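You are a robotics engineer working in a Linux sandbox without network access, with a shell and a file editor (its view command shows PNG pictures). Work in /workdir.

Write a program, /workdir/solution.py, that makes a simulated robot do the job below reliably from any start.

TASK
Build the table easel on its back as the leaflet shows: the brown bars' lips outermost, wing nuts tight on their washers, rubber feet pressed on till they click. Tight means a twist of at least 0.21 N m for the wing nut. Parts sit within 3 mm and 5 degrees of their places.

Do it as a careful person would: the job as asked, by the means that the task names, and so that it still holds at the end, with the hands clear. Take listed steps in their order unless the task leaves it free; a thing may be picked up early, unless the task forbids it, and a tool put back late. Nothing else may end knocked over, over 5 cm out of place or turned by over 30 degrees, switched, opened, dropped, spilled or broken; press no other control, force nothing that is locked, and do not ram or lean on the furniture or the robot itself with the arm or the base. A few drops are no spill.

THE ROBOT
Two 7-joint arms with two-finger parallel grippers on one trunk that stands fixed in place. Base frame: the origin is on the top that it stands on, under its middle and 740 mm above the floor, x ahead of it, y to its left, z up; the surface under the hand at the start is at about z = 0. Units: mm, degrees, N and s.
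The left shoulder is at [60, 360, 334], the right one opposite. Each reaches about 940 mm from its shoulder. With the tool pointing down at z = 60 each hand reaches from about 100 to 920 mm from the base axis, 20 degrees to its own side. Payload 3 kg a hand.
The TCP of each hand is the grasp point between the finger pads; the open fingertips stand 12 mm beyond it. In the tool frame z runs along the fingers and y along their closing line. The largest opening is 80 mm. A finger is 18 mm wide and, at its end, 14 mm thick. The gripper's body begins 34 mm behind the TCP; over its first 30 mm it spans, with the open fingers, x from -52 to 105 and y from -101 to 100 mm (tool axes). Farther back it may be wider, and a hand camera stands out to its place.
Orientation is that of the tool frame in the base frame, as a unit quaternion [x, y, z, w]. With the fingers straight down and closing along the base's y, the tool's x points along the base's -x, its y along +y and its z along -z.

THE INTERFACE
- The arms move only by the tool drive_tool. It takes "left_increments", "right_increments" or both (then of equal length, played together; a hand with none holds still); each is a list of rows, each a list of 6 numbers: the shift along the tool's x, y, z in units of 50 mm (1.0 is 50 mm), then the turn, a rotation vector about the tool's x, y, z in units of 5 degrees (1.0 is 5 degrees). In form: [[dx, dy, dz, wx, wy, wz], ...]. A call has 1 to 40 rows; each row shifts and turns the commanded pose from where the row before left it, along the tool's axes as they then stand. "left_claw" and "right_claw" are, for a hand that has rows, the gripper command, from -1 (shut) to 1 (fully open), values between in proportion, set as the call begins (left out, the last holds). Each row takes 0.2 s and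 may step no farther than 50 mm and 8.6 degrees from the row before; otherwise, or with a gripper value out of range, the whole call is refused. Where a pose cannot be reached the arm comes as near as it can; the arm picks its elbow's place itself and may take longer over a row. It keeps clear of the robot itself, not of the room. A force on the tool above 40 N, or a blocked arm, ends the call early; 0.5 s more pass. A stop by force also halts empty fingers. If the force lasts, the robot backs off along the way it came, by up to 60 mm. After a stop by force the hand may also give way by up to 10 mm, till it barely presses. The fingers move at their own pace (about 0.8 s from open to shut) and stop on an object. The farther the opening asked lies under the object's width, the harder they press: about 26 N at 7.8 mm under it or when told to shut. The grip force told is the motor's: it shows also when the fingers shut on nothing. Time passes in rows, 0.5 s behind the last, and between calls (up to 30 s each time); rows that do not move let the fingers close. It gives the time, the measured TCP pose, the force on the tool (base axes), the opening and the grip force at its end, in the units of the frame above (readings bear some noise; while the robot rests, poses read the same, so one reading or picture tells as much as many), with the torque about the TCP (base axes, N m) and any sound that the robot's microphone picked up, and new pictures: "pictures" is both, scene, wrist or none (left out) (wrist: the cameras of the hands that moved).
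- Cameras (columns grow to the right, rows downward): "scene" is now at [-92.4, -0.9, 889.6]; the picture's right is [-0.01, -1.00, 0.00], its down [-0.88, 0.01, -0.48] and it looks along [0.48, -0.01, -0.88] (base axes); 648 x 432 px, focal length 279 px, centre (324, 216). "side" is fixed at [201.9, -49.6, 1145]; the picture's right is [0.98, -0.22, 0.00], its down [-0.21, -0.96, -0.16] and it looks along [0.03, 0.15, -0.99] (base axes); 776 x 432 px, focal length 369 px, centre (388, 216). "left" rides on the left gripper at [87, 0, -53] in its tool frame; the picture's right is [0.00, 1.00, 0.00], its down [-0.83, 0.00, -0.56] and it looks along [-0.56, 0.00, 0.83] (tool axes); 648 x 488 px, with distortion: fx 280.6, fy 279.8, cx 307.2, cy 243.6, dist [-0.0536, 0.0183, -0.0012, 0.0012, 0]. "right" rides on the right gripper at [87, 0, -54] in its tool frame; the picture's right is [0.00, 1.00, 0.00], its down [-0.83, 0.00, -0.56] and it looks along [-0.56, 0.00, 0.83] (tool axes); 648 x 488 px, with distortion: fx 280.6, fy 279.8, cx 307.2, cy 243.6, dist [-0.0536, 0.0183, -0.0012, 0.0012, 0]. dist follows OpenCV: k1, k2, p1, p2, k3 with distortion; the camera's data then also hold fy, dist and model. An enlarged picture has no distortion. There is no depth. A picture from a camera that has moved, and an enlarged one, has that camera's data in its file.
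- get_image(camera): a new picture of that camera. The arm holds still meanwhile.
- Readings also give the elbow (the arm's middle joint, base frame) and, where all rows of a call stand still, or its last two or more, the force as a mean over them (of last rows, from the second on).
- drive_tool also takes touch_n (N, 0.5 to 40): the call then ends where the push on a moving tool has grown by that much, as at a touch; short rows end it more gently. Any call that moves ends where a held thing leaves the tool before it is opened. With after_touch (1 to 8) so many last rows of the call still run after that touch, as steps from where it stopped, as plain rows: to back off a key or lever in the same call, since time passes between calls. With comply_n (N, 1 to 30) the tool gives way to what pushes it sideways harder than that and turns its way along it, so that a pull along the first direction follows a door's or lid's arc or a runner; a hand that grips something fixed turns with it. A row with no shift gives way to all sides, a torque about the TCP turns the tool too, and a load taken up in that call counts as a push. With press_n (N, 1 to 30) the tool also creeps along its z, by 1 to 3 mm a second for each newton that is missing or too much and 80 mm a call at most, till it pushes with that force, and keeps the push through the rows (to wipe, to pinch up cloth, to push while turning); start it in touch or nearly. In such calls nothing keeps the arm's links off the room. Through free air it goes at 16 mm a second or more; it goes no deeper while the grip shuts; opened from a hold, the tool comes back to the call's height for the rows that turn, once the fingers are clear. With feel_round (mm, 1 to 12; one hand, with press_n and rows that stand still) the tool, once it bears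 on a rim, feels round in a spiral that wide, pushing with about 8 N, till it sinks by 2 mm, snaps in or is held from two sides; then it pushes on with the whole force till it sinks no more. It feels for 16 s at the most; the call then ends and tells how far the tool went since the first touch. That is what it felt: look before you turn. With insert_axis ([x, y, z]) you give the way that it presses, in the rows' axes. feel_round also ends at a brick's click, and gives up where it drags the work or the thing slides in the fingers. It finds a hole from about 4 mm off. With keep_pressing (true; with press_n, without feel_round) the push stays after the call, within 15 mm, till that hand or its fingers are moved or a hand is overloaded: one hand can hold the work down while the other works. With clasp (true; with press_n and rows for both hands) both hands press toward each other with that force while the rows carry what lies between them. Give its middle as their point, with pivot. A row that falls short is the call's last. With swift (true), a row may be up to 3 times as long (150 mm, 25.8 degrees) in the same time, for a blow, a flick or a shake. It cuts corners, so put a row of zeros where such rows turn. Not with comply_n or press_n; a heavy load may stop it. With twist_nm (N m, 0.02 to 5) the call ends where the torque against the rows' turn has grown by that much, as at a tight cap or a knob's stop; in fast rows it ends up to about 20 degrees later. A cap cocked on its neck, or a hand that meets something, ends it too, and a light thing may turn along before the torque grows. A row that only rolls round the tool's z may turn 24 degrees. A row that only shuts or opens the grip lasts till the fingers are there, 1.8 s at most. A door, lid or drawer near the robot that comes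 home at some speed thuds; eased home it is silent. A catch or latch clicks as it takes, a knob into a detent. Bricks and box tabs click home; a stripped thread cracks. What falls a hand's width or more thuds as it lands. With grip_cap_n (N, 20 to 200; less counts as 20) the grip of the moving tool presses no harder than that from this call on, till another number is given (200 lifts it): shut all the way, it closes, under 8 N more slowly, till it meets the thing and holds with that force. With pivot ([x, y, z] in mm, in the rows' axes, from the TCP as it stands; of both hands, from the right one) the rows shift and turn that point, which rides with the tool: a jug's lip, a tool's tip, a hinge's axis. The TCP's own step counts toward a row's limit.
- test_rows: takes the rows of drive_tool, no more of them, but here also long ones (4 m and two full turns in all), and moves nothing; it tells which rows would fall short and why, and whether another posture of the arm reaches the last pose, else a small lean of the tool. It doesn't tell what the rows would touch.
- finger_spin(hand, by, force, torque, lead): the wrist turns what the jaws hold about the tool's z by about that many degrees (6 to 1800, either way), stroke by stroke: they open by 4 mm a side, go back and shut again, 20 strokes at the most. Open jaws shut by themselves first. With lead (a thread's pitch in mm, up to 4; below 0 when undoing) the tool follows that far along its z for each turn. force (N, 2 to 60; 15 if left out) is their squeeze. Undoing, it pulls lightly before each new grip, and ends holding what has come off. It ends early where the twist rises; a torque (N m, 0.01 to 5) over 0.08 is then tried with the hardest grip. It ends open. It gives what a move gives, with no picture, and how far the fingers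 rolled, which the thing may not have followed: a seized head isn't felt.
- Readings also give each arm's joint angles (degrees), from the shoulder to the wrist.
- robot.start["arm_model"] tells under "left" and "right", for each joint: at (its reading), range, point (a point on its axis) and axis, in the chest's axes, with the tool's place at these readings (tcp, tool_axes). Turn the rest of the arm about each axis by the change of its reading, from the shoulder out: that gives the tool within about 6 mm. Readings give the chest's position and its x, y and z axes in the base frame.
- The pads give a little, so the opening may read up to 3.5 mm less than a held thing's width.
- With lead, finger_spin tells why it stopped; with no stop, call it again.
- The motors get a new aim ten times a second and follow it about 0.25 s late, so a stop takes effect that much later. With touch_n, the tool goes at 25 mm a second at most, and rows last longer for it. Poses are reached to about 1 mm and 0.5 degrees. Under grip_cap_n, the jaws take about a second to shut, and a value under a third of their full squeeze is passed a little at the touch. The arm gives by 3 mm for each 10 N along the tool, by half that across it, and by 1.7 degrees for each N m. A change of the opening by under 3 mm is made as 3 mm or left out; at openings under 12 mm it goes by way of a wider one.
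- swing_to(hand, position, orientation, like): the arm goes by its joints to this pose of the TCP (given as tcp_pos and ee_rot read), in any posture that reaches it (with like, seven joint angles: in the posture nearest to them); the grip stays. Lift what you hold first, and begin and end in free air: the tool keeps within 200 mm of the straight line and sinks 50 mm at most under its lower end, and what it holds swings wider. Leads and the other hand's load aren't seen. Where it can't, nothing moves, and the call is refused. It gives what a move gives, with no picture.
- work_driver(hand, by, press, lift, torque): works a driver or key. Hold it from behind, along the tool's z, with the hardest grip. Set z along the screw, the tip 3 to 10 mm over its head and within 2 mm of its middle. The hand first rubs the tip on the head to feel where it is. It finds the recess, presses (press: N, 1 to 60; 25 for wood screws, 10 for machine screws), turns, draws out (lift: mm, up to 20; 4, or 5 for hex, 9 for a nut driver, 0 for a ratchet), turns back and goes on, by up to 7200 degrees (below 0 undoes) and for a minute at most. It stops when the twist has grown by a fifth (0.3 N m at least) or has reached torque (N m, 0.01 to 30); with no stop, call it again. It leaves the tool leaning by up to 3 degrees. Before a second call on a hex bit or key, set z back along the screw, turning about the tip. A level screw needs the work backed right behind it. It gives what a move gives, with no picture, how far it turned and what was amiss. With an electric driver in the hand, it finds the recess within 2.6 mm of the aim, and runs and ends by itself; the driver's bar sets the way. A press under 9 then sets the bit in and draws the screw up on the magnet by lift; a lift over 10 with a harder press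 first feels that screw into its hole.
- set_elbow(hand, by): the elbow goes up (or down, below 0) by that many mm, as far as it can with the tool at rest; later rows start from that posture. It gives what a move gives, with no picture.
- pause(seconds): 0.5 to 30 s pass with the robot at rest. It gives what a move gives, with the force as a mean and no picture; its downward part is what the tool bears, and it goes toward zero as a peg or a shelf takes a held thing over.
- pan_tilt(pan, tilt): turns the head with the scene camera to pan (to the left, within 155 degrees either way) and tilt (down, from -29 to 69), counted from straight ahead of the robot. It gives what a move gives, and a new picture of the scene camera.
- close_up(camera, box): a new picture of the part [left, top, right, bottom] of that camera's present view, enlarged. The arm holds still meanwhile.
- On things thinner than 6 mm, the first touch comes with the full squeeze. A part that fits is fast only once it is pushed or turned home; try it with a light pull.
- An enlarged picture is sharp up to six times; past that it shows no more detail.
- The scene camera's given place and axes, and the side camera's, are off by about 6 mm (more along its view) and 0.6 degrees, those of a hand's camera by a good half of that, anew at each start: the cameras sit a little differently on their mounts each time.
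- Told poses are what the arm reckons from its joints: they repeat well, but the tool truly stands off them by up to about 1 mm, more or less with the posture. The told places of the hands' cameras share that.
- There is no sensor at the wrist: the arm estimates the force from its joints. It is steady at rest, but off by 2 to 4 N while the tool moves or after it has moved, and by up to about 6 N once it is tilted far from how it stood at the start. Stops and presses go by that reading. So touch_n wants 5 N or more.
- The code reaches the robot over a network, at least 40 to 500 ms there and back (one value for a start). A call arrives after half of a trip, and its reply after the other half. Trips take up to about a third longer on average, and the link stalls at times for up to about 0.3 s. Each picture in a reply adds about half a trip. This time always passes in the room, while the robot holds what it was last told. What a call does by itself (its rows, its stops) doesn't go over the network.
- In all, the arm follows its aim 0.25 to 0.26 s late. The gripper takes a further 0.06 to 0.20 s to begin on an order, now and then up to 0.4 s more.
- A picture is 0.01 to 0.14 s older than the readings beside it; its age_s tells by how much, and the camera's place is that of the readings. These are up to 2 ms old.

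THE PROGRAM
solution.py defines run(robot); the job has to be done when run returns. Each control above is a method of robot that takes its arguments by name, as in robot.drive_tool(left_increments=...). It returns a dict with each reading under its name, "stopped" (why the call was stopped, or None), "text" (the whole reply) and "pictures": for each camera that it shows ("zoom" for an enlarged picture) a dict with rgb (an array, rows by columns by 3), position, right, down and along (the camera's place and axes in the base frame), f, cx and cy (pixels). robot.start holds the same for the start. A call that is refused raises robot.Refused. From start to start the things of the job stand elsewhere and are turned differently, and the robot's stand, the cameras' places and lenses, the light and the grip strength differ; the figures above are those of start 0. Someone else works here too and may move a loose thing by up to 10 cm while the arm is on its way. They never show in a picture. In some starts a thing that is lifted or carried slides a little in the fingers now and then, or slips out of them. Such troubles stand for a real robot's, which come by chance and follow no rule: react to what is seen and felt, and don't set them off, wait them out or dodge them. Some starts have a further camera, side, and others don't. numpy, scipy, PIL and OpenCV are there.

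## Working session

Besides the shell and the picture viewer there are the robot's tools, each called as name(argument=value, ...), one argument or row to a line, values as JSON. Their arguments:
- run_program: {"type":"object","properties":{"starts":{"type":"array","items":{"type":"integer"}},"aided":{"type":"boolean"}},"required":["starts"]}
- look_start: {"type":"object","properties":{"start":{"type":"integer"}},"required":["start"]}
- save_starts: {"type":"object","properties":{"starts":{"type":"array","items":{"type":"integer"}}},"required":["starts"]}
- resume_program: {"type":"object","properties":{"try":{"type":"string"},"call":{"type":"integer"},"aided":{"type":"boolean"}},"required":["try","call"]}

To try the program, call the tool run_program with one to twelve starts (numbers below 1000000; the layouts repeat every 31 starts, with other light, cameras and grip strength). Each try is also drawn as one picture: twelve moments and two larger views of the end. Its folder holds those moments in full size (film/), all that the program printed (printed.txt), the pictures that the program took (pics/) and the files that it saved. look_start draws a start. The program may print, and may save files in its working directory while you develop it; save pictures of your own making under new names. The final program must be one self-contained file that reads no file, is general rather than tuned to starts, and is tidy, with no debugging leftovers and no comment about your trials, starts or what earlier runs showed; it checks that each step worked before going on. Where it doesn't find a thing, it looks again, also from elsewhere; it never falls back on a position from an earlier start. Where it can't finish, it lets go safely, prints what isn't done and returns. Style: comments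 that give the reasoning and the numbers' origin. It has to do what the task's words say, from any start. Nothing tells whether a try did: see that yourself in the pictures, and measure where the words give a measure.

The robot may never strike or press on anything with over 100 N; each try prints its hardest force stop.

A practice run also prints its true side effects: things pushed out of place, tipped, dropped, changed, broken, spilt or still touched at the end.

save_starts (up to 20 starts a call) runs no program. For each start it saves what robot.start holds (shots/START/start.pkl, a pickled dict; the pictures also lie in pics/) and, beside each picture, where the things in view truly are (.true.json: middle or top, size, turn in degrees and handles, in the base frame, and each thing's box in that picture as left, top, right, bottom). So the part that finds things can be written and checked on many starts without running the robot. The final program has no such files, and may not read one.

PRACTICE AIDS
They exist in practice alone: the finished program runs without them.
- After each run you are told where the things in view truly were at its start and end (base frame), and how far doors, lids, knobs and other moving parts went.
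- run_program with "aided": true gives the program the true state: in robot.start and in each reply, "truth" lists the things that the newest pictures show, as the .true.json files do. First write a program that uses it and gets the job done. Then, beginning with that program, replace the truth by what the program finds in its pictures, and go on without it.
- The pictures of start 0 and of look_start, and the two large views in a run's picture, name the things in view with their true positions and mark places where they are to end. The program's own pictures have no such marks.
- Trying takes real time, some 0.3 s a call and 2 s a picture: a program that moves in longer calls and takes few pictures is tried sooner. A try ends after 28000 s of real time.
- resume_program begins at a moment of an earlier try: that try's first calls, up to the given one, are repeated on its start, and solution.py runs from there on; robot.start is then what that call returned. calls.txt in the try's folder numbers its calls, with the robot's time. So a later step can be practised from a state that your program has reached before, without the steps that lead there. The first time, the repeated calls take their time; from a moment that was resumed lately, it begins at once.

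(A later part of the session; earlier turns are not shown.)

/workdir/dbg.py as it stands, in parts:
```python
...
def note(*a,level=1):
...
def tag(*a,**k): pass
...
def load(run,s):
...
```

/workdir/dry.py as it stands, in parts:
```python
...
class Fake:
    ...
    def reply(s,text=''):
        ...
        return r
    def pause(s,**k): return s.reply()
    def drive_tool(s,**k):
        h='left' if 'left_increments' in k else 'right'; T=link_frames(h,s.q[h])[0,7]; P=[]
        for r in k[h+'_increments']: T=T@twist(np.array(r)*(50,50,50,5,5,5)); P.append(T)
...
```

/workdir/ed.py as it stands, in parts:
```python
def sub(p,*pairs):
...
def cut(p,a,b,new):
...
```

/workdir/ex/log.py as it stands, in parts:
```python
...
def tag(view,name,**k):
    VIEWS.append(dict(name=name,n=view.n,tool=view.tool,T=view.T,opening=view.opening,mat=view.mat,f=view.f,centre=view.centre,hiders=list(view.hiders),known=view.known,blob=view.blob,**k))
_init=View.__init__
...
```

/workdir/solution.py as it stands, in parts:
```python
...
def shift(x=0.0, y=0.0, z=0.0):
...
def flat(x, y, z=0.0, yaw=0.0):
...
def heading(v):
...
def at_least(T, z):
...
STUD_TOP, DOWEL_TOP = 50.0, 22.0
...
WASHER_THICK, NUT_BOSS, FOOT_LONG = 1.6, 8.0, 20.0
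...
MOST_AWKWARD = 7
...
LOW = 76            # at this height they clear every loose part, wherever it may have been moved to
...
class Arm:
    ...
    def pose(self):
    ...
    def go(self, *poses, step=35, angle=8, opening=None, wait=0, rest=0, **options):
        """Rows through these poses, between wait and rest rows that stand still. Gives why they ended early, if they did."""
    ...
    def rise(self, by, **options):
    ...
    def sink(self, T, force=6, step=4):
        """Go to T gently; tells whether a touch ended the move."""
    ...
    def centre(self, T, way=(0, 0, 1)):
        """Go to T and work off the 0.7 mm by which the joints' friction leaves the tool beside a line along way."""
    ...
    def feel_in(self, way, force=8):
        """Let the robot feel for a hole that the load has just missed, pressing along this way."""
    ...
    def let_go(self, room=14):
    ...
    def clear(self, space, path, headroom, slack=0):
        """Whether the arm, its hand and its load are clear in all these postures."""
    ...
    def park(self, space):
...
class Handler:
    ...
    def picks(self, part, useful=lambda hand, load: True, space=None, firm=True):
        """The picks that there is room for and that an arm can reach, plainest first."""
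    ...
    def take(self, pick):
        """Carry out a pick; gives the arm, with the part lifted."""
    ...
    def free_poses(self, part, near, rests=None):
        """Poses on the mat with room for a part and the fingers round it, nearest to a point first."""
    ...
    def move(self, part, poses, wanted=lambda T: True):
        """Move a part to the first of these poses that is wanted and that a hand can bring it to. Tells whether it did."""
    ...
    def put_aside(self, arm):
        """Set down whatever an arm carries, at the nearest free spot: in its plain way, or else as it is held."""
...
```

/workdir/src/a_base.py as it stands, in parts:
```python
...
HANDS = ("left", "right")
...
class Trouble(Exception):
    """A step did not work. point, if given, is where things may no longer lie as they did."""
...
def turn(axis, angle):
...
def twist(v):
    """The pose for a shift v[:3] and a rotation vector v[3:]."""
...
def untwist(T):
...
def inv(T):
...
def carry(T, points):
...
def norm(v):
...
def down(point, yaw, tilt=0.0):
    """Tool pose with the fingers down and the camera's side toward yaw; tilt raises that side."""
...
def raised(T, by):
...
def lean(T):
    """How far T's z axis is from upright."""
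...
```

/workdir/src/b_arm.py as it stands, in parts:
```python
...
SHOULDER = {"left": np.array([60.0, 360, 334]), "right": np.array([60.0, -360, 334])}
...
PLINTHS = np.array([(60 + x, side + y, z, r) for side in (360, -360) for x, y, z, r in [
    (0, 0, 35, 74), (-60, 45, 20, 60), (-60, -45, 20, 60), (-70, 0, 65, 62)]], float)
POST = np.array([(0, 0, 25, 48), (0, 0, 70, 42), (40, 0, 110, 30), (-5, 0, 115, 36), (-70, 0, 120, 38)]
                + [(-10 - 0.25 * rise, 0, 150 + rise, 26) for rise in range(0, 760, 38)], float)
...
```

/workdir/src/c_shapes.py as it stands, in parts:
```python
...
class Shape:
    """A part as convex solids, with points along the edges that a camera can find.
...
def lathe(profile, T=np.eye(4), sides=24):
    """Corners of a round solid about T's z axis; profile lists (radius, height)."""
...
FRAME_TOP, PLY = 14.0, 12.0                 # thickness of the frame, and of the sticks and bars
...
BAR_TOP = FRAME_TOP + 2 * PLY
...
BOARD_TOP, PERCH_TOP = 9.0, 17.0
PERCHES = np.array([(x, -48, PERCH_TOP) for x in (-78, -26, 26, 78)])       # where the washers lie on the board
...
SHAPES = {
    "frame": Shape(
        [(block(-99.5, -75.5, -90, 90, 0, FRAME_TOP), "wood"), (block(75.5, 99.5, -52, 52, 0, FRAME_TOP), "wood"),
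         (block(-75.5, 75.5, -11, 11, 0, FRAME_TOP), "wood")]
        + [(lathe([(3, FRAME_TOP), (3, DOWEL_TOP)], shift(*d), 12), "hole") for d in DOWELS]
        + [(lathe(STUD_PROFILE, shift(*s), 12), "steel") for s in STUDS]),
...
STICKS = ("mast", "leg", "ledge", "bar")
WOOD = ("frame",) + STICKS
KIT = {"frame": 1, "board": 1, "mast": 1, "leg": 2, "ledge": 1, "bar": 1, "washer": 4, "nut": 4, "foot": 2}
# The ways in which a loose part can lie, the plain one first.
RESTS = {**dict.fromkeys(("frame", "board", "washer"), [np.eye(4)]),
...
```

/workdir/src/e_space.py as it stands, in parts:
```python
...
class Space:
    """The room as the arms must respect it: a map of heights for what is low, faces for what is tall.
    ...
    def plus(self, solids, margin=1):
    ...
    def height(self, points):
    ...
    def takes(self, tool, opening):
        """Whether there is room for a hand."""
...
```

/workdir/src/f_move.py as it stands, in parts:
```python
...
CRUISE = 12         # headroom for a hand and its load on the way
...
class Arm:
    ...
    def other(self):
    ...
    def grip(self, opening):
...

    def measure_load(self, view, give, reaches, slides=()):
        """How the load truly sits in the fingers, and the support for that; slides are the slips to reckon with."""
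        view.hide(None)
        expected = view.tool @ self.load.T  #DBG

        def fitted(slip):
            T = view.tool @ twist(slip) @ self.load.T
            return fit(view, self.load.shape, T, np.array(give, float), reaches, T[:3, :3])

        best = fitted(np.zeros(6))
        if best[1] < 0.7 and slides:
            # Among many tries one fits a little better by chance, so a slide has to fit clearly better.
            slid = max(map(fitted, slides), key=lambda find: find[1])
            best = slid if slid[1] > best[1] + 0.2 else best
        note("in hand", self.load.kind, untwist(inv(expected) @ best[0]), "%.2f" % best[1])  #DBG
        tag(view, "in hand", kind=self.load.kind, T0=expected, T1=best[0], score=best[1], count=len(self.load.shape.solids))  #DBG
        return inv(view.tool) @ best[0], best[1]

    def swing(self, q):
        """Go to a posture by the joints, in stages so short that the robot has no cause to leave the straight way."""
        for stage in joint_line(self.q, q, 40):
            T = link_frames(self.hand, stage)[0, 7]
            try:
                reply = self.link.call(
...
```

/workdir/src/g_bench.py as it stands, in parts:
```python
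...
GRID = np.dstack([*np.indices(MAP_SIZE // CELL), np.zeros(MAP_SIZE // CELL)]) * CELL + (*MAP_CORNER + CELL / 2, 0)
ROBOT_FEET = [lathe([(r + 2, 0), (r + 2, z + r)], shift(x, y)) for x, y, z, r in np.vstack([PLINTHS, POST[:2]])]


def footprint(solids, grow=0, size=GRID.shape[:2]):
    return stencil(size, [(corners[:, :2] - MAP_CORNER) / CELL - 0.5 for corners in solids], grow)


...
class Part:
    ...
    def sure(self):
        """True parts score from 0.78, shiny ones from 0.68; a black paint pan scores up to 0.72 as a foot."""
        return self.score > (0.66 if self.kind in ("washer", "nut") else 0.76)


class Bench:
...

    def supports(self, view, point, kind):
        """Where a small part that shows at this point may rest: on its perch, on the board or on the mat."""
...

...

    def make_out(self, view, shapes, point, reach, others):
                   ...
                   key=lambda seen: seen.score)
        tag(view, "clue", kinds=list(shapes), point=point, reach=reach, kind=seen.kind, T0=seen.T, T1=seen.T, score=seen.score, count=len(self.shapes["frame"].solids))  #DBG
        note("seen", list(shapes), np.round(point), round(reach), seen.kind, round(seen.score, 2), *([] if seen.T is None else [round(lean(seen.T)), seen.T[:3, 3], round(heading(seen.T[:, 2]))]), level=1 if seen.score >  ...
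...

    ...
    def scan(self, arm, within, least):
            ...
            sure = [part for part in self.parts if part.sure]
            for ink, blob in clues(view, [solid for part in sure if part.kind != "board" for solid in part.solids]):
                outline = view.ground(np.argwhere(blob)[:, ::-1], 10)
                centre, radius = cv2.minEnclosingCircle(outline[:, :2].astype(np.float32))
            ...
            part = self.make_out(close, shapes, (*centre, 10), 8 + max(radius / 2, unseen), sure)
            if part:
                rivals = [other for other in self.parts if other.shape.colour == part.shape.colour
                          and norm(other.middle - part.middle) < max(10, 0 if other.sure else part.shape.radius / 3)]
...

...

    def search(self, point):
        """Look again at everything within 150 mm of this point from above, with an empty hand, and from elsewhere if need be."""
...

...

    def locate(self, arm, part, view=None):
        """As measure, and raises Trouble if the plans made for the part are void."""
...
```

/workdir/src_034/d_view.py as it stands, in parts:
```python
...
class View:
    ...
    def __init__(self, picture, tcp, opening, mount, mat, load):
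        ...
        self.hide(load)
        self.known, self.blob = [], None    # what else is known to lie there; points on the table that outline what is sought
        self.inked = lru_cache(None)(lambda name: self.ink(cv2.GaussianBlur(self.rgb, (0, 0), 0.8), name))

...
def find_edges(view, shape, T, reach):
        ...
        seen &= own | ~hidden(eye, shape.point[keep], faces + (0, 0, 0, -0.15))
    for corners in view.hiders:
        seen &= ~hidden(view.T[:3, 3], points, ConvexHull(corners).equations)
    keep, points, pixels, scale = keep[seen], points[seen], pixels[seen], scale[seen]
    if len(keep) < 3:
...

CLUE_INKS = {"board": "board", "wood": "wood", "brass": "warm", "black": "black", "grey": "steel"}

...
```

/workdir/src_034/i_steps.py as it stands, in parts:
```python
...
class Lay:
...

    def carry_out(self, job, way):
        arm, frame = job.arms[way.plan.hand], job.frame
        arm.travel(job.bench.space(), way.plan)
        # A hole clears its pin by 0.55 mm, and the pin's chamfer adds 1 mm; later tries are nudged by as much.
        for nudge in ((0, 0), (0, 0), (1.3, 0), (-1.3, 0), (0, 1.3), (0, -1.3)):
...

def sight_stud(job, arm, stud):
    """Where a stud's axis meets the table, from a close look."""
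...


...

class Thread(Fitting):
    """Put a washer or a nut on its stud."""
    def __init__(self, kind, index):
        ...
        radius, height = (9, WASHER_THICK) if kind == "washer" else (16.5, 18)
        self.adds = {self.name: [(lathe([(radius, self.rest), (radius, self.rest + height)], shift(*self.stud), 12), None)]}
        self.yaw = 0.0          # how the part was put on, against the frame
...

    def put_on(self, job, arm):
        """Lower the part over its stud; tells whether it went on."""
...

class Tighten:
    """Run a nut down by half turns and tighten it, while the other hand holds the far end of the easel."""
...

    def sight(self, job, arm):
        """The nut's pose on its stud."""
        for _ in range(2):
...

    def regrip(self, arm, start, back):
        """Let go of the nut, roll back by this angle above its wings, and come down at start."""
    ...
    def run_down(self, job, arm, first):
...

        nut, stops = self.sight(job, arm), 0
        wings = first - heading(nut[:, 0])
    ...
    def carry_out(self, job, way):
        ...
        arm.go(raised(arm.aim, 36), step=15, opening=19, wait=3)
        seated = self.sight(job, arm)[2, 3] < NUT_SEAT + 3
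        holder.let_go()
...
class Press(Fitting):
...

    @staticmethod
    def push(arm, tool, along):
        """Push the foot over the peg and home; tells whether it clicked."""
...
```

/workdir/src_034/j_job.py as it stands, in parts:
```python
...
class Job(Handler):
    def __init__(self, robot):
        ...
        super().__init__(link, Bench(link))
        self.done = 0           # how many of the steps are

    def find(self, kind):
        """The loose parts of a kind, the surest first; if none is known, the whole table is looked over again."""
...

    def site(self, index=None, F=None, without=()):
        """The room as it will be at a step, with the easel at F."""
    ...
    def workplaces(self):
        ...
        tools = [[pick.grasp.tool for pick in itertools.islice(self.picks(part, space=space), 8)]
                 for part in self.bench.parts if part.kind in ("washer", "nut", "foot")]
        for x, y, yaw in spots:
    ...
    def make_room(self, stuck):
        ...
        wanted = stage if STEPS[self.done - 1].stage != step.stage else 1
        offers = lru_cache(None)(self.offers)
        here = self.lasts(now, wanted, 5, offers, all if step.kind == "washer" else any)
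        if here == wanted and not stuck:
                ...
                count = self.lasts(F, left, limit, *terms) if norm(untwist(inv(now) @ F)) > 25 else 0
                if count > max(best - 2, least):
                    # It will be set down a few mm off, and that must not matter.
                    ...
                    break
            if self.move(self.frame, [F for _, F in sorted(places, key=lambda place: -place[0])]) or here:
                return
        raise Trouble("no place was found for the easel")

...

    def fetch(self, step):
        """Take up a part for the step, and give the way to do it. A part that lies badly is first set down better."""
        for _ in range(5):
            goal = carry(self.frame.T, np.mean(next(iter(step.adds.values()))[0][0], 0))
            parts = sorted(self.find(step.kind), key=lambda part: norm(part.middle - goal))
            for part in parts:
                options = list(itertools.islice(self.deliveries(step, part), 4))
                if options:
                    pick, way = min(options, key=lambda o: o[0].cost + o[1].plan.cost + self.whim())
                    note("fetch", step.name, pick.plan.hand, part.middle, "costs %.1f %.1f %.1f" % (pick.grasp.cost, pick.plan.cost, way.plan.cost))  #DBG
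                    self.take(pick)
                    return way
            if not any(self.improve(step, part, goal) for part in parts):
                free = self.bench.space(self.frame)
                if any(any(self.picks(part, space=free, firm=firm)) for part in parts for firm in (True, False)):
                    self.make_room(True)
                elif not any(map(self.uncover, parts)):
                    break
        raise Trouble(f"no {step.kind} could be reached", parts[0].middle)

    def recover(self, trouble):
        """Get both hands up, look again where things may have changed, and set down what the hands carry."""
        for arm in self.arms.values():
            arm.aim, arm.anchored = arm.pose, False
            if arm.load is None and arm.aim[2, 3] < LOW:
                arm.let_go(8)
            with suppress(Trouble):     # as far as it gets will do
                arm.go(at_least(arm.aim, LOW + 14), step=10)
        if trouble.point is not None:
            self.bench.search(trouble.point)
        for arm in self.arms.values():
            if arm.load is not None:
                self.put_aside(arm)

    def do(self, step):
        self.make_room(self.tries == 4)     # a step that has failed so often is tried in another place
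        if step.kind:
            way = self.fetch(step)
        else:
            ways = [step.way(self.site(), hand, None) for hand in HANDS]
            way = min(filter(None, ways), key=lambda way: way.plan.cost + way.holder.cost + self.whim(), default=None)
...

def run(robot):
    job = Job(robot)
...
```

View /workdir/pics/a.png

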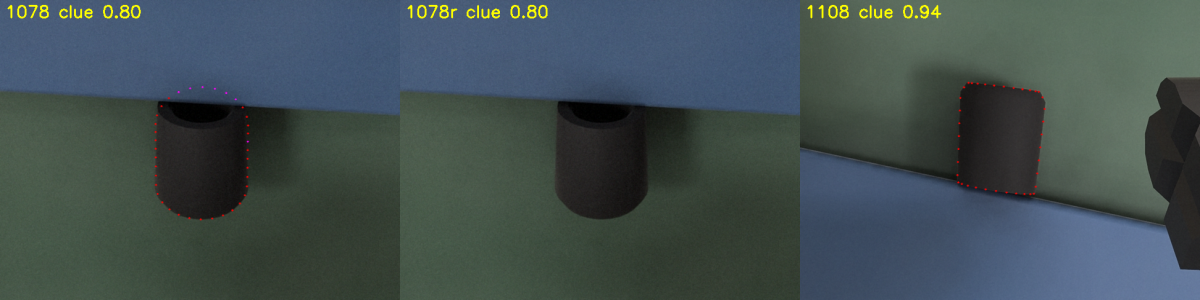

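```bash
cd /workdir && cat > /tmp/e2.py <<'E'
from ed import *
# ---- view
sub('d_view.py',
'''        self.known, self.blob = [], None    # what else is known to lie there; points on the table that outline what is sought
''','''        self.known, self.screens = [], []   # the wood that is known to lie there; the faces of solids that may be in front
        self.blob = None                    # points on the table that outline what is sought
''',
'''    for corners in view.hiders:
        seen &= ~hidden(view.T[:3, 3], points, ConvexHull(corners).equations)
''','''    for faces in [ConvexHull(corners).equations for corners in view.hiders] + view.screens:
        seen &= ~hidden(view.T[:3, 3], points, faces)
''')
cut('d_view.py','CLUE_INKS = ',None,'''# The ink by which a part of each colour is noticed: on the mat or the board, and on wood.
CLUE_INKS = {"board": ("board", None), "wood": ("wood", None), "brass": ("warm", "brass"), "black": ("black", "black"), "grey": ("steel", "steel")}


def clues(view, known, beds, strays):
    """Blobs of a part's colour, other than the known solids: (colour, mask), largest first.

    They lie on the mat or the board; those of the colours in strays also on the solids in beds.
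    """
    masked, wood = view.paint(known, 3) | view.paint(view.hiders, 4), view.paint(beds, 3)
    ground = np.maximum(view.inked("mat"), view.inked("board"))
    found = []
    for colour, (ink, ink_on_wood) in CLUE_INKS.items():
        on_wood = view.inked(ink_on_wood) if ink_on_wood and colour in strays else 0
        mask = cv2.morphologyEx((np.where(wood, on_wood, view.inked(ink)) > 0.5) * (1 - masked), cv2.MORPH_OPEN, disc(1))
        labels, _ = ndimage.label(mask, np.ones((3, 3)))
        for index in np.flatnonzero(np.bincount(labels.ravel())[1:] >= 14) + 1:
            blob = (labels == index).astype(np.uint8)
            around = (cv2.dilate(blob, disc(5)) > cv2.dilate(blob, disc(2))) & ((masked | wood) == 0)
            if wood[blob > 0].any() or (around.any() and ground[around].mean() > 0.55):
                found.append((colour, blob))
    return sorted(found, key=lambda clue: -int(clue[1].sum()))
''')
sub('c_shapes.py','''WOOD = ("frame",) + STICKS
''','''WOOD = ("frame",) + STICKS
SMALL = ("washer", "nut", "foot")
''')
# ---- bench
sub('g_bench.py',
'''        """True parts score from 0.78, shiny ones from 0.68; a black paint pan scores up to 0.72 as a foot."""
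        return self.score > (0.66 if self.kind in ("washer", "nut") else 0.76)
''','''        """True parts score from 0.78, shiny ones and a half-built easel from 0.68; a paint pan up to 0.72 as a foot."""
        return self.score > (0.66 if self.kind in ("washer", "nut") or self.shape is not SHAPES[self.kind] else 0.76)

    def pieces(self, *inks):
        return [solid for solid, ink in zip(self.solids, self.shape.inks) if ink in inks]
''')
cut('g_bench.py','    def supports(','''        tag(view, "clue"''','''    def supports(self, view, point, kind, beds):
        """Where a part that shows at this point may rest; a small one on its perch, or on any of the levels in beds."""
        def at(level):
            return view.ground(view.project(point), level + SHAPES[kind].middle[2]) - (0, 0, SHAPES[kind].middle[2])

        if kind not in SMALL:
            return [np.r_[point[:2], 0]]
        if kind == "washer" and any(norm(carry(board.T, PERCHES) - at(PERCH_TOP)).min() < 10 for board in self.of_kind("board")):
            return [at(PERCH_TOP)]
        return [at(level) for level in LEVELS if bears(beds, at(level), 12)] or [at(0)]

    def make_out(self, view, shapes, point, reach, others):
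        """The Part of one of these shapes that a close view shows near point, among the other parts; or None."""
        def sighted(rest):
            seen = identify(view, shapes, rest, reach, beds)
            # Seen from one side, a small part fits about as well at a level where nothing is under it.
            afloat = seen.kind in SMALL and rest[2] in LEVELS and not bears(beds, (*carry(seen.T, shapes[seen.kind].middle)[:2], rest[2]), 4)
            return seen._replace(score=seen.score - 0.2 * afloat)

        kind, solids = next(iter(shapes)), [solid for part in others for solid in part.pieces("wood", "board")]
        beds = Space().plus(solids, 0)
        view.known = [solid for part in others if part.kind in WOOD for solid in part.solids]
        if kind in SMALL:
            view.screens = [ConvexHull(solid).equations + (0, 0, 0, 0.5) for solid in solids
                            if norm(np.clip(point, solid.min(0), solid.max(0)) - point) < 60]
        seen = max(map(sighted, self.supports(view, point, kind, beds)), key=lambda seen: seen.score)
''')
sub('g_bench.py','''def footprint(''','''LEVELS = (0, BOARD_TOP, PLY, FRAME_TOP, FRAME_TOP + PLY, BAR_TOP)      # on which a small part can lie


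def bears(beds, point, within):
    """Whether the map of heights beds has this point's level somewhere so near to it."""
    return (abs(beds.height(point + lathe([(within, 0), (within / 3, 0)], sides=8)) - point[2]) < 1.5).any()


def footprint(''',
'''np.vstack([PLINTHS, POST[:2]])]


LEVELS''','''np.vstack([PLINTHS, POST[:2]])]
LEVELS''',
'''            for ink, blob in clues(view, [solid for part in sure if part.kind != "board" for solid in part.solids]):
''','''            beds = [solid for part in sure for solid in part.pieces("wood", "pale")]
            known = [solid for part in sure if part.kind != "board" for solid in part.pieces(None, "steel", "grey", "brass", "black")]
            # A small part that has fallen may lie on wood.
            strays = [SHAPES[kind].colour for kind in SMALL if self.lacks(kind) and self.table is not None]
            for ink, blob in clues(view, known, beds, strays):
''',
'''            if part:
                rivals''','''            if part and (part.sure or not view.paint(beds)[blob > 0].any()):
                rivals''')
cut('g_bench.py','    def search(','    def locate(','''    def overlook(self, point, heights):
        """Bring an empty hand to where its camera looks down on a point. Gives that arm, or None."""
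        space = self.space()
        hands = sorted((hand for hand in HANDS if self.arms[hand].load is None), key=lambda hand: norm(SHOULDER[hand] - point))
        poses = [down((x, point[1], z), 180, 27) for z in heights for x in (point[0] + 60, 380)]
        plan = next(filter(None, (space.plan(hand, [T]) for T in poses if space.takes(raised(T, -CRUISE), 80) for hand in hands)), None)
        if plan:
            self.arms[plan.hand].travel(space, plan)
            self.arms[plan.hand].grip(80)
        return plan and self.arms[plan.hand]

    def search(self, point):
        """Look again from above at everything within 150 mm of this point, and from elsewhere if something is missing."""
        stale = [part for part in self.parts if norm((part.middle - point)[:2]) < 150]
        held = [arm.load.kind for arm in self.arms.values() if arm.load]
        for step in ((0, 0, 0), (70, 110, 0), (70, -110, 0)):
            arm = self.overlook(np.add(point, step), (260, 330, 400))
            if arm:
                self.parts = [part for part in self.parts if part not in stale or part.kind == "frame"]
                for frame in set(stale) & set(self.parts):
                    with suppress(Trouble):     # it is then dropped, and the scan finds it
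                        self.measure(arm, frame)
                stale = []
                self.scan(arm, 400, 0.25)
                if not any(self.lacks(kind) for kind in KIT if kind not in held):
                    break
        self.room, self.table = chart(self.mat_seen, self.parts_seen | footprint(self.solids(), 4))

    def measure(self, arm, part, view=None):
        """Look again where a part lies. Raises Trouble if it is gone."""
        view = view or arm.look(part.middle, part.shape.radius + 15)
        others = [other for other in self.parts if other is not part and other.sure]
        seen = None if part.kind in WOOD else self.make_out(view, {part.kind: part.shape}, part.middle, 15, others)
        T, support = refine(view, part.shape, part.T, np.array([10, 10, 0, 0, 0, 3.0]))
        if part.kind in WOOD:
            # Shadows and a grazing view cost the easel up to half of its edges; a wrong fit would also have moved it.
            least = 0.7 if part.kind in STICKS else 0.42 if norm(untwist(inv(part.T) @ T)) < 4 else 0.56
            tag(view, "locate", kind=part.kind, T0=part.T, T1=T, score=support, count=len(part.shape.solids))  #DBG
            note("locate", part.kind, "%.2f" % support, carry(T, part.shape.middle) - part.middle)  #DBG
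            seen = (Part(part.kind, part.shape, T, max(part.score, 0.8)) if support > least
                    else self.make_out(view, {part.kind: part.shape}, part.middle, 15, others))
        elif support > 0.7 and seen and seen.score < part.score - 0.05 and abs(lean(seen.T) - lean(part.T)) > 20:
            seen = part.at(T)       # a poorer view does not overrule how it was seen to lie
        if not seen or (part.kind == "foot" and not seen.sure):
            self.parts.remove(part)
            raise Trouble(f"the {part.kind} was not where it had been", part.middle)
        part.T, part.score = seen.T, seen.score

''')
# ---- in hand
cut('f_move.py','    def measure_load(','        note("in hand"','''    def measure_load(self, view, give, reaches, slides=()):
        """How the load truly sits in the fingers, and the support for that; slides are the slips to reckon with."""
        view.hide(None)
        expected = view.tool @ self.load.T  #DBG
        shape = self.load.shape
        if self.load.kind == "foot":        # rubber is squeezed flat between the pads, and bulges along them
            squeeze = min((self.opening + 1.2) / 18, 1)
            shape = Shape([(shape.solids[0] * (2 - squeeze, squeeze, 1), shape.colour)])

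        def fitted(slips):
            # A nut can turn till its wings touch the pads.
            poses = [view.tool @ twist(slip) @ self.load.T @ turn("z", yaw)
                     for slip in slips for yaw in ((0, 12, -12) if self.load.kind == "nut" else (0,))]
            return max((fit(view, shape, T, np.array(give, float), reaches, T[:3, :3]) for T in poses), key=lambda find: find[1])

        best = fitted([np.zeros(6)])
        # What has slid past the fingertips, 12 mm beyond the TCP, would have fallen.
        slides = [slip for slip in slides if slip[2] == 0 or carry(twist(slip) @ self.load.T, shape.corners)[:, 2].min() < 11]
        if best[1] < 0.7 and slides:
            # Among many tries one fits a little better by chance, so a slide has to fit clearly better.
            slid = fitted(slides)
            best = slid if slid[1] > best[1] + 0.2 else best
''')
E
python /tmp/e2.py && sed -i 's/v.known=d.get(.known.,\[\]);/v.known=d.get("known",[]); v.screens=d.get("screens",[]);/' dbg.py && sed -i 's/known=view.known,/known=view.known,screens=view.screens,/' ex/log.py && grep -c screens dbg.py ex/log.py
```

```text
dbg.py:1
ex/log.py:1
```

```bash
cd /workdir && cat > /tmp/e3.py <<'E'
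from ed import *
sub('g_bench.py','part.pieces(None, "steel", "grey", "brass", "black")','part.pieces(None, "hole", "steel", "grey", "brass", "black")')
cut('i_steps.py','''    def carry_out(self, job, way):
        arm, frame = job.arms[way.plan.hand], job.frame
        arm.travel(job.bench.space(), way.plan)
        # A hole clears''','def sight_stud','''    def inspect(self, arm):
        """Look at the stick in the fingers and take down how it sits; gives the view."""
        view = arm.look(carry(arm.pose, (30, 0, 0)), 300)
        held, support = arm.measure_load(view, (10, 3, 1, 1, 1.5, 2), (3, 1.5, 0.8, 0.5), self.SLIDES)
        if support < 0.4:
            raise Trouble(f"the {self.name} has slid too far in the fingers")
        arm.load.T = held
        view.hide(arm.load)
        return view

    def lower(self, arm, tool, radius):
        """Lower the stick to tool, circling by radius where it meets its pins. Tells whether it went over both.

        An end that lands on a pin's tip turns the stick in the fingers with hardly any force, so the camera has to tell.
        """
        def over_seat():
            self.inspect(arm)
            return carry(arm.pose @ arm.load.T, arm.load.shape.holes)[:, 2].max() - PLY - self.place[2, 3]

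        arm.go(raised(tool, self.hover - 8))
        arm.centre(raised(tool, self.drop + 2))
        top = arm.aim
        coil = [shift(*carry(turn("z", angle), (radius, 0, -1.5 - angle / 200))) @ top for angle in range(0, 901, 60) if radius]
        arm.go(*coil, raised(top, -7.5), step=2.5, touch_n=6)
        note("begun", arm.pose[2, 3] - tool[2, 3] - self.drop, radius)  #DBG
        if over_seat() > self.drop - 2.7:
            return False
        arm.sink(raised(top, -self.drop - 5.5), 6, 3)
        note("left to go", arm.pose[2, 3] - tool[2, 3])  #DBG
        return arm.pose[2, 3] < tool[2, 3] + 3 and over_seat() < 4.5

    def carry_out(self, job, way):
        arm, frame = job.arms[way.plan.hand], job.frame
        arm.travel(job.bench.space(), way.plan)
        # A hole clears its pin by 0.55 mm and the pin's chamfer adds 1 mm; circling widens that.
        for radius in (0, 1.4, 2.4, 1.8):
            job.bench.locate(arm, frame, self.inspect(arm))
            tool = frame.T @ self.place @ shift(0) @ inv(arm.load.T)
            if not job.site().space.takes(raised(tool, 2), 34):
                raise Trouble(f"the {self.name} has slid too far in the fingers")
            if self.lower(arm, tool, radius):
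                break
            arm.aim = arm.pose
            arm.go(at_least(arm.aim, tool[2, 3] + self.hover), step=8)
        else:
            raise Trouble(f"the {self.name} would not go over its pins")
        load, arm.aim = arm.load, arm.pose
        arm.let_go()
        arm.go(raised(arm.aim, self.hover), step=15)
        with suppress(Stuck):       # from higher up all of the stick is in view
            arm.rise(85 - self.hover)
        if self.sight(arm, frame.T) is None:
            job.bench.parts.append(load.at(frame.T @ self.place))
            raise Trouble(f"the {self.name} did not stay in its place", frame.middle)

    def sight(self, arm, F):
        """The stick's pose, if it is seen in its place on the easel at F."""
        shape, place = SHAPES[self.kind], F @ self.place
        view = arm.look(carry(place, shape.middle), shape.radius + 15)
        T, support = fit(view, shape, place, np.array([1.5, 1.5, 1, 0.5, 1, 1]), (3, 1.5, 0.8), place[:3, :3])
        off = norm(carry(T, shape.corners) - carry(place, shape.corners)).max()
        note("laid", self.name, untwist(inv(place) @ T), "%.1f %.2f" % (off, support))  #DBG
        tag(view, "laid", kind=self.kind, T0=place, T1=T, score=support)  #DBG
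        return T if support > 0.4 and off < 5 else None


''')
sub('i_steps.py','self.place @ shift(0) @ inv','self.place @ inv')
cut('i_steps.py','def sight_stud','class Thread','''def sight_stud(arm, F, stud):
    """Where a bare stud's axis meets the table, from a close look; None if it is not seen on the easel at F."""
    T = shift(*carry(F, (*stud, 0)))
    view = arm.look(T[:3, 3] + (0, 0, 45), 14)
    S, support = fit(view, SHAPES["stud"], T, np.array([10, 10, 0, 0, 0, 0.0]), (3, 2, 1, 0.6))
    note("stud", (S - T)[:2, 3], "%.2f" % support)  #DBG
    tag(view, "stud", kind="stud", T0=T, T1=S, score=support)  #DBG
    return S[:3, 3] if support > 0.6 else None


def on_easel(job, arm, sight, *arguments):
    """What sight finds on the easel; a touch may have shifted that, so it is located afresh before a second look."""
    found = sight(arm, job.frame.T, *arguments)
    if found is None:
        job.bench.locate(arm, job.frame)
        found = sight(arm, job.frame.T, *arguments)
    return found


class Fitting:
    """What the steps with a small part have in common."""
    SLIDES = [(x, 0, z, 0, pitch, 0) for pitch in (0, 15, -15) for x in (0, 2.7, -2.7, 5.4, -5.4) for z in (0, 2.7)]
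    GIVE = {"washer": (3, 1, 0.7, 2, 5, 0), "nut": (3, 1, 0.7, 2, 5, 10), "foot": (0.7, 1, 3, 2, 5, 0)}

    def inspect(self, arm):
        """Look at the part in the fingers and take down how it sits.

        Gives how far it has slid, where 1 is the least that can be told (2 mm or 6 degrees); infinity if it is not made out.
        """
        view = arm.look(carry(arm.pose @ arm.load.T, arm.load.shape.middle), arm.load.shape.radius + 8)
        held, support = arm.measure_load(view, self.GIVE[self.kind], (2, 1, 0.6), self.SLIDES)
        change = untwist(inv(arm.load.T) @ held)
        slid = max(norm(change[:3]) / 2, norm(change[3:5]) / 6) if support > 0.45 else np.inf
        if 1 < slid < np.inf:
            arm.load.T = held
        elif slid <= 1 and self.kind == "washer":       # its clean rim tells about twice as well as the pick did
            arm.load.T = arm.load.T @ shift(*0.7 * change[:2])
        return slid

    def arrive(self, job, arm, way):
        """Carry the part to where the way begins. Gives that way, or a new one if the part has slid."""
        arm.travel(job.bench.space(), way.plan)
        slid = self.inspect(arm)
        if slid > 1:
            # A part that has slid far is better set down and taken afresh, unless that has not helped.
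            way = (slid < 2 or job.tries > 2) and self.way(job.site(), arm.hand, arm.load)
            if not way:
                raise Trouble(f"the {self.name} has slid too far in the fingers")
            arm.travel(job.bench.space(), way.plan)
        return way


''')
cut('i_steps.py','    def put_on(','class Tighten','''    def put_on(self, job, arm, top):
        """Lower the part over the stud whose tip is at top; tells whether it went on."""
        tool = flat(*top, heading((arm.aim @ arm.load.T)[:, 0])) @ inv(arm.load.T)
        deep = max(self.deepest(job.site().space, tool), 4)

        def depth():
            return top[2] - (arm.pose @ arm.load.T)[2, 3]

        arm.go(raised(tool, 12))
        arm.centre(raised(tool, 2.5))
        arm.sink(raised(arm.aim, -deep - 5), 7, 1.5)
        note("depth", depth(), deep)  #DBG
        if 1.3 < depth() < 0.6 * deep:      # past the chamfer, and only rubbing
            arm.sink(raised(arm.aim, depth() - deep - 3), 7, 1.5)
            note("depth", depth(), deep)  #DBG
        if depth() < 0.6 * deep:
            arm.aim = arm.pose
            arm.feel_in((0, 0, -1))
            note("felt", (tool - arm.pose)[:3, 3])  #DBG
        arm.aim = arm.pose
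        # The tool also gets down if a nut is pushed up between the pads, or a washer tips and passes beside the stud.
        tipped = 1 < self.inspect(arm) < np.inf and self.kind == "washer"
        return depth() > deep / 2 and not tipped

    def carry_out(self, job, way):
        arm = job.arms[way.plan.hand]
        for _ in range(3):
            self.arrive(job, arm, way)
            foot = on_easel(job, arm, sight_stud, self.stud)
            if foot is None and self.sight(arm, job.frame.T) is not None:
                return job.put_aside(arm)       # one from an earlier try is on the stud after all
            if self.put_on(job, arm, (carry(job.frame.T, (*self.stud, 0)) if foot is None else foot) + (0, 0, STUD_TOP)):
                break
            arm.go(raised(arm.aim, 44), step=8)
            way = self.way(job.site(), arm.hand, arm.load)
            if not way:
                raise Trouble(f"the {self.name} has slid too far in the fingers")
        else:
            raise Trouble(f"the {self.name} would not go over its stud")
        released = arm.pose @ arm.load.T
        self.yaw = heading(released[:, 0]) - heading(job.frame.T[:, 0])
        arm.let_go(9)
        arm.go(raised(arm.aim, 46), step=12)
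        # Feeling for the stud drags the easel along, so the part is first sought where it was let go.
        dragged = shift(*released[:2, 3] - carry(job.frame.T, (*self.stud, 0))[:2]) @ job.frame.T
        if self.sight(arm, dragged) is None and on_easel(job, arm, self.sight) is None:
            raise Trouble(f"the {self.name} is not on its stud", released[:3, 3])

    def sight(self, arm, F, level=None):
        """The part's pose, if it is seen on its stud, at about that level, on the easel at F."""
        place = F @ flat(*self.stud, level or self.rest, self.yaw)
        view = arm.look(place[:3, 3] + (0, 0, 5), 24)
        if self.kind == "washer":
            view.hiders += SHAPES["stud"].at(shift(*place[:2, 3]))
        T, best = None, 0.58        # a part that is there has from 0.66 of its edges in place, a bare stud up to 0.52
        for yaw in range(0, 180, 20 if self.kind == "nut" else 180):
            give = np.array([3, 3, 1.5, 0, 0, 20.0 * (self.kind == "nut")])
            found, support = fit(view, SHAPES[self.kind], place @ turn("z", yaw), give, (3, 2, 1, 0.6))
            if support > best:
                T, best = found, support
            if best > 0.8:
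                break
        note("on stud", self.name, untwist(inv(place) @ T) if T is not None else None, "%.2f" % best)  #DBG
        tag(view, "on stud", kind=self.kind, T0=place, T1=T, score=best)  #DBG
        return T


''')
cut('i_steps.py','''    def sight(self, job, arm):
        """The nut's pose on its stud."""''','    def regrip','''    def find_nut(self, job, arm):
        """The nut's pose on its stud: as it is seen, or else as the strokes so far have left it."""
        T = on_easel(job, arm, self.nut.sight, self.bottom)
        if T is None and self.bottom > NUT_SEAT + 3 and sight_stud(arm, job.frame.T, self.stud) is not None:
            self.bottom = NUT_START
            job.advance(-1)
            raise Trouble(f"the {self.nut.name} is off its stud", job.frame.middle)
        return job.frame.T @ flat(*self.stud, self.bottom, self.nut.yaw) if T is None else T

''')
sub('i_steps.py','nut, stops = self.sight(job, arm), 0','nut, stops = self.find_nut(job, arm), 0',
'seated = self.sight(job, arm)[2, 3]','seated = self.find_nut(job, arm)[2, 3]',
'''    @staticmethod
    def push(arm, tool, along):''','''    def sight(self, arm, F):
        """The foot's pose, if it is seen right home on its peg on the easel at F."""
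        place = F @ self.place
        view = arm.look(carry(place, (0, 0, FOOT_LONG / 2)), 30)
        T, support = fit(view, SHAPES["foot"], place, np.array([1, 1, 3, 0, 0, 0.0]), (3, 2, 1, 0.6), place[:3, :3])
        note("on peg", self.name, untwist(inv(place) @ T), "%.2f" % support)  #DBG
        tag(view, "on peg", kind="foot", T0=place, T1=T, score=support)  #DBG
        return T if support > 0.7 and norm((T - place)[:3, 3]) < 2 else None

    @staticmethod
    def push(arm, tool, along):''',
'''        self.adds = {self.name: [(lathe([(radius, self.rest)''','''        self.place = shift(*self.stud, self.rest)
        self.adds = {self.name: [(lathe([(radius, self.rest)''')

# ---- job
sub('j_job.py','''        self.done = 0           # how many of the steps are
''','''        self.done = 0           # how many of the steps are
        self.spoilt = []        # the places of the easel at which the step in hand got stuck
''',
'''    def site(self, index=None''','''    def advance(self, by):
        """Count the step in hand as done (by 1), or the one before it as undone (by -1)."""
        kind = STEPS[self.done + min(by, 0)].kind
        if kind:
            self.bench.kit[kind] -= by
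        self.done, self.tries, self.spoilt = self.done + by, 0, []
        self.bench.shapes["frame"] = easel(self.done)
        for frame in self.bench.of_kind("frame"):
            frame.shape = easel(self.done)

    def site(self, index=None''',
'''for part in self.bench.parts if part.kind in ("washer", "nut", "foot")]''','''for part in self.bench.parts if part.kind in SMALL]''')
cut('j_job.py','''        offers = lru_cache(None)(self.offers)
''','''                if count > max(best - 2''','''        offers, self.spoilt = lru_cache(None)(self.offers), self.spoilt + [now] * stuck
        for limit, on_offer, quorum in ((2.5, offers, all), (4, offers, any), (MOST_AWKWARD, offers, any), (MOST_AWKWARD, plain_offers, any)):
            # A move has to be worth it, so the place where it lies is judged more leniently.
            least = 0 if stuck else self.lasts(now, wanted, limit + 1.5, on_offer, quorum if step.kind == "washer" else any)
            if least == wanted:
                return
            places, best, terms = [], least, (on_offer, quorum)
            for F in itertools.islice(self.workplaces(), 400):
                fresh = all(norm(untwist(inv(T) @ F)) > 25 for T in [now, *self.spoilt])
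                count = self.lasts(F, left, limit, *terms) if fresh else 0
''')
sub('j_job.py','''key=lambda place: -place[0])]) or here:
                return
''','''key=lambda place: -place[0])]) or least:
                return
        self.barred.clear()
''')
cut('j_job.py','    def fetch(','def run(','''    def fetch(self, step):
        """Take up a part for the step, and give the way to do it. A part that lies badly is first set down better."""
        def reached(space):
            return any(any(self.picks(part, space=space, firm=firm)) for part in parts for firm in (True, False))

        for _ in range(6):
            goal = carry(self.frame.T, step.place[:3, 3])
            parts = sorted(self.find(step.kind), key=lambda part: norm(part.middle - goal))
            for part in parts:
                options = sorted(itertools.islice(self.deliveries(step, part), 4), key=lambda o: o[0].cost + o[1].plan.cost + self.whim())
                if options:
                    space = self.bench.space(part)
                    pick, way = preferred(options, lambda o: self.stays_low(space, o[0], o[1].plan), 4)
                    note("fetch", step.name, pick.plan.hand, part.middle, "costs %.1f %.1f %.1f" % (pick.grasp.cost, pick.plan.cost, way.plan.cost))  #DBG
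                    self.take(pick)
                    return way
            if any(self.improve(step, part, goal) for part in parts):
                continue
            if self.barred:
                self.barred.clear()
            elif (not self.lasts(self.frame.T, 1, MOST_AWKWARD, plain_offers, any)
                  or (reached(self.bench.space(self.frame)) and not reached(self.bench.space()))):
                self.make_room(True)
            elif not any(map(self.uncover, parts)):
                break
        raise Trouble(f"no {step.kind} could be reached", parts[0].middle)

    def recover(self, trouble):
        """Get both hands up, look again where things may have changed, and set down what the hands carry."""
        for arm in self.arms.values():
            arm.aim, arm.anchored = arm.pose, False
            if arm.load is None and arm.aim[2, 3] < LOW:
                arm.let_go(8)
            with suppress(Stuck):       # as far as it gets will do
                arm.go(at_least(arm.aim, LOW + 14), step=10)
        if trouble.point is not None:
            self.check_landing(trouble.point)
            self.bench.search(trouble.point)
        for arm in self.arms.values():
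            if arm.load is not None:
                self.put_aside(arm)

    def check_landing(self, point):
        """A part that left the fingers near its place may have gone on all the same."""
        step = STEPS[self.done]
        if self.bench.lacks(step.kind) and self.bench.of_kind("frame") and not any(arm.load for arm in self.arms.values()):
            goal = carry(self.frame.T, step.place[:3, 3])
            arm = norm((goal - point)[:2]) < SHAPES[step.kind].radius + 30 and self.bench.overlook(goal, (130, 180, 260))
            if arm:
                self.bench.measure(arm, self.frame)
                if step.sight(arm, self.frame.T) is not None:
                    self.advance(1)

    def tidy(self, step):
        """See to it that a part for the step is known, and that none lies loose on the easel."""
        if step.kind and not self.bench.of_kind(step.kind):
            self.bench.survey()
        if step.kind in SMALL and not self.bench.of_kind(step.kind):    # it may have rolled under the easel
            was = self.frame.middle
            self.move(self.frame, (F for F in self.workplaces() if norm(F[:3, 3] - was) > 150))
            self.bench.search(was)
        under = Space().plus(self.frame.solids)
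        for part in [part for part in self.bench.parts if part.floor > PLY and part.sure and under.height(part.middle)]:
            self.move(part, self.free_poses(part, part.middle + (80, 0, 0)))

    def do(self, step):
        self.tidy(step)
        self.make_room(self.tries in (4, 8))    # a step that has failed so often is tried in another place
        if step.kind:
            way = self.fetch(step)
        else:
            ways = [step.way(self.site(), hand, None) for hand in HANDS]
            way = min(filter(None, ways), key=lambda way: way.plan.cost + way.holder.cost + self.whim(), default=None)
            if not way:
                raise Trouble("there was no room to turn a nut")
        step.carry_out(self, way)
        self.advance(1)

    def build(self):
        """Do the steps in order, with up to 12 tries for each and 60 troubles in all. Gives the one that stopped the work, if any did."""
        trouble, troubles = None, 0
        while self.done < len(STEPS) and self.tries < 12 and troubles < 60:
            try:
                if trouble:
                    self.recover(trouble)
                elif self.bench.table is not None:
                    note("STEP", STEPS[self.done].name)  #DBG
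                    self.do(STEPS[self.done])
                else:
                    self.bench.survey()
                trouble = None
            except Trouble as caught:
                note("TROUBLE", caught)  #DBG
                if caught.point is None and trouble:    # what was not looked at again still has to be
                    caught.point = trouble.point
                trouble, troubles, self.tries = caught, troubles + 1, self.tries + 1
        return trouble

    def stand_back(self):
        """Set down what the hands still carry, and take them well clear."""
        for action in (lambda: self.recover(Trouble("")), *[lambda a=arm: a.park(self.bench.space()) for arm in self.arms.values()]):
            try:
                action()
            except Trouble as trouble:
                print(f"While standing back, {trouble}.")


''')
sub('./dry.py','''    def pause(s,**k): return s.reply()
''','''    def pause(s,**k): return s.reply()
    def test_rows(s,**k): return dict(text='')
''')
E
python /tmp/e3.py && python build.py ex/log.py && python -m pyflakes solution.py 2>/dev/null | head; cat build.py; timeout 300 python dry.py 3 | grep -v NOYAW
```

```text
import sys,glob
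parts=[f for f in sorted(glob.glob('src/*.py'))]
extra=[a for a in sys.argv[1:] if not a.startswith('-')]
text=''.join(open(f).read() for f in parts+extra)
if not extra: text=''.join(l for l in text.splitlines(True) if not l.rstrip().endswith('#DBG'))
open('solution.py','w').write(text)
3 done 19 None cpu 60 {'rows': 1991, 'swing': 39} [frame r 300,200,-120] l r l r r [frame l 400,400,-90] l l l l! l l [frame l 250,80,29] l r [frame r 300,160,-90] r r l r [frame r 475,-200,119] r [frame l 400,400,59] r
```

```bash
cd /workdir && (OMP_NUM_THREADS=1 timeout 570 python dry.py 10 15 19 2 0 24 28 30 > d0.txt 2>&1 &) ; OMP_NUM_THREADS=1 timeout 570 python dry.py 13 20 5 7 1 4 6 8 > d1.txt 2>&1; sleep 5; cat d0.txt d1.txt | grep -v NOYAW | cut -c1-900
```

```text
10 done 15 no nut could be reached cpu 96 {'rows': 1260, 'swing': 29} [frame r 275,40,-149] l l l r l l l l l r l [frame l 300,0,-59] l l r l <no nut could be reached> <no nut could be reached> <no nut could be reached> <no nut could be reached> [frame r 275,40,-90] <no nut could be reached> <no nut could be reached> <no nut could be reached> <no nut could be reached> [frame r 300,160,-90] <no nut could be reached> <no nut could be reached> <no nut could be reached> <no nut could be reached>
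15 done 19 None cpu 93 {'rows': 2142, 'swing': 43} l r l r r [frame l 350,400,-120] l l l [frame l 250,160,-120] l r l [frame r 275,80,180] l l l l [nut l 190,-29,-135 makeshift 23/-36 slack 6] <the left arm found no way> [nut l 217,-22,180 makeshift 23/-36 slack 6] <the left arm found no way> [nut l 208,-26,180 makeshift 23/-36 slack 6] <the left arm found no way> [nut l 214,-14,180 makeshift 23/-36 slack 6] <the left arm found no way> [frame l 275,80,-149] [nut l 405,-117,90 makeshift 23/-36 slack 6] <the left arm found no way> [nut l 216,-311,-45 makeshift 23/-36 slack 6] r r [frame r 450,-240,90] r [foot l 281,-380,0] r
19 done 15 no nut could be reached cpu 98 {'rows': 1488, 'swing': 23} [frame r 300,80,-120] l r l r r l l l l [frame l 325,80,-90] l l [frame l 250,80,29] r r [frame r 300,120,-90] [nut r 377,-153,0 makeshift 31/54 slack 0] r r <no nut could be reached> <no nut could be reached> <no nut could be reached> <no nut could be reached> [frame r 300,160,-90] <no nut could be reached> <no nut could be reached> <no nut could be reached> <no nut could be reached> [frame r 300,120,29] <no nut could be reached> <no nut could be reached> <no nut could be reached> <no nut could be reached>
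2 done 19 None cpu 92 {'rows': 2071, 'swing': 57} [frame r 300,120,-120] l r l r r! [frame r 325,120,59] l! l l l [frame r 300,160,59] l r r r [frame r 275,40,-90] r r l r [frame r 475,-360,90] r [frame r 225,-120,-149] [foot r 389,10,0] r
0 done 19 None cpu 25 {'rows': 1732, 'swing': 40} [frame r 275,40,-90] l r l r r l l! l l l l r r r r r r [frame l 475,-280,119] r [frame l 400,400,59] r
24 done 19 None cpu 84 {'rows': 2048, 'swing': 62} l [frame r 325,120,-59] l l r r [frame l 275,80,-149] l l! l l! [frame r 300,120,180] l l l l [frame r 275,80,-149] [nut l 400,-121,90 makeshift 32/0 slack 0] r r [nut r 268,-31,0 makeshift 31/54 slack 0] r r [frame r 475,-200,119] r [frame r 275,200,90] r
28 done 19 None cpu 50 {'rows': 1935, 'swing': 38} l r r r [bar l 363,105,90 makeshift 24/0 slack 0] r [frame r 300,40,90] l l l l l r r r [frame l 300,40,-30] r l [frame l 300,40,90] [nut r 403,-182,0 makeshift 31/54 slack 0] r l [frame r 450,-360,90] r [foot l 405,-201,135] r
13 done 19 None cpu 30 {'rows': 1767, 'swing': 49} [frame l 450,200,180] l l l r r r r! r r r l [frame l 300,40,-149] r l r r r r r [frame l 275,0,180] r
20 done 19 None cpu 42 {'rows': 1829, 'swing': 70} [frame r 250,-40,-59] l l l r l l l l l r l [frame r 275,40,59] r r [frame l 275,40,-90] r r [nut l 353,-127,0 makeshift 32/36 slack 0] r r [frame r 450,-360,90] r r
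5 done 18 no foot could be reached cpu 225 {'rows': 2040, 'swing': 35} [frame l 300,40,-120] l r l r r l r! l l [frame l 300,80,-120] r l [frame l 275,80,29] r r r l [nut r 312,-35,45 makeshift 22/54 slack 0] l l [frame r 250,160,150] l <the right arm found no way> l [frame r 275,40,-149] <no foot could be reached> <no foot could be reached> <no foot could be reached> <no foot could be reached> [frame r 275,80,-149] <no foot could be reached> <no foot could be reached> <no foot could be reached> <no foot could be reached> [frame r 275,120,-149] <no foot could be reached> <no foot could be reached> <no foot could be reached> <no foot could be reached>
7 done 19 None cpu 54 {'rows': 2050, 'swing': 52} [frame r 325,80,-90] l r l r r l r l l l l [frame r 275,160,-30] r r [nut r 450,-21,-108] [nut r 410,-34,45] l l [frame r 300,120,29] [nut l 355,0,0 makeshift 29/-20 slack 0] l l [frame r 475,-240,119] r [frame r 275,320,90] r
1 done 3 no ledge could be reached cpu 34 {'rows': 468, 'swing': 7} [frame l 325,160,180] r l r <no ledge could be reached> <no ledge could be reached> <no ledge could be reached> <no ledge could be reached> [frame r 300,0,-149] <no ledge could be reached> <no ledge could be reached> <no ledge could be reached> <no ledge could be reached> [frame r 300,0,-120] <no ledge could be reached> <no ledge could be reached> <no ledge could be reached> <no ledge could be reached>
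4 done 19 None cpu 25 {'rows': 1789, 'swing': 108} [frame l 475,80,180] l l l r r r! r! r r l! l r r [frame l 300,0,180] r r r r [frame r 300,-40,119] r [frame r 275,0,150] r
6 done 19 None cpu 115 {'rows': 2303, 'swing': 92} [frame r 225,80,-90] l l l [frame l 325,400,-149] l [frame l 225,120,-120] l [frame r 425,-240,119] l l l l [frame r 325,400,-90] l l [frame r 225,80,-120] r [frame r 275,280,59] r [frame r 425,-240,119] [nut r 312,7,0 makeshift 31/0 slack 0] l l l [frame r 300,320,-90] r [frame r 425,-240,119] r! [frame r 200,120,90] [foot r 363,-108,0] r
8 done 18 no foot could be reached cpu 45 {'rows': 1822, 'swing': 42} [frame r 300,40,-90] l l l r r l l l l l l l r r r r r [frame l 275,80,-90] [foot r 421,-97,135] l [frame r 300,0,90] <no foot could be reached> <no foot could be reached> <no foot could be reached> <no foot could be reached> [frame r 275,40,90] <no foot could be reached> <no foot could be reached> <no foot could be reached> <no foot could be reached> [frame r 275,80,90] <no foot could be reached> <no foot could be reached> <no foot could be reached> <no foot could be reached>
```

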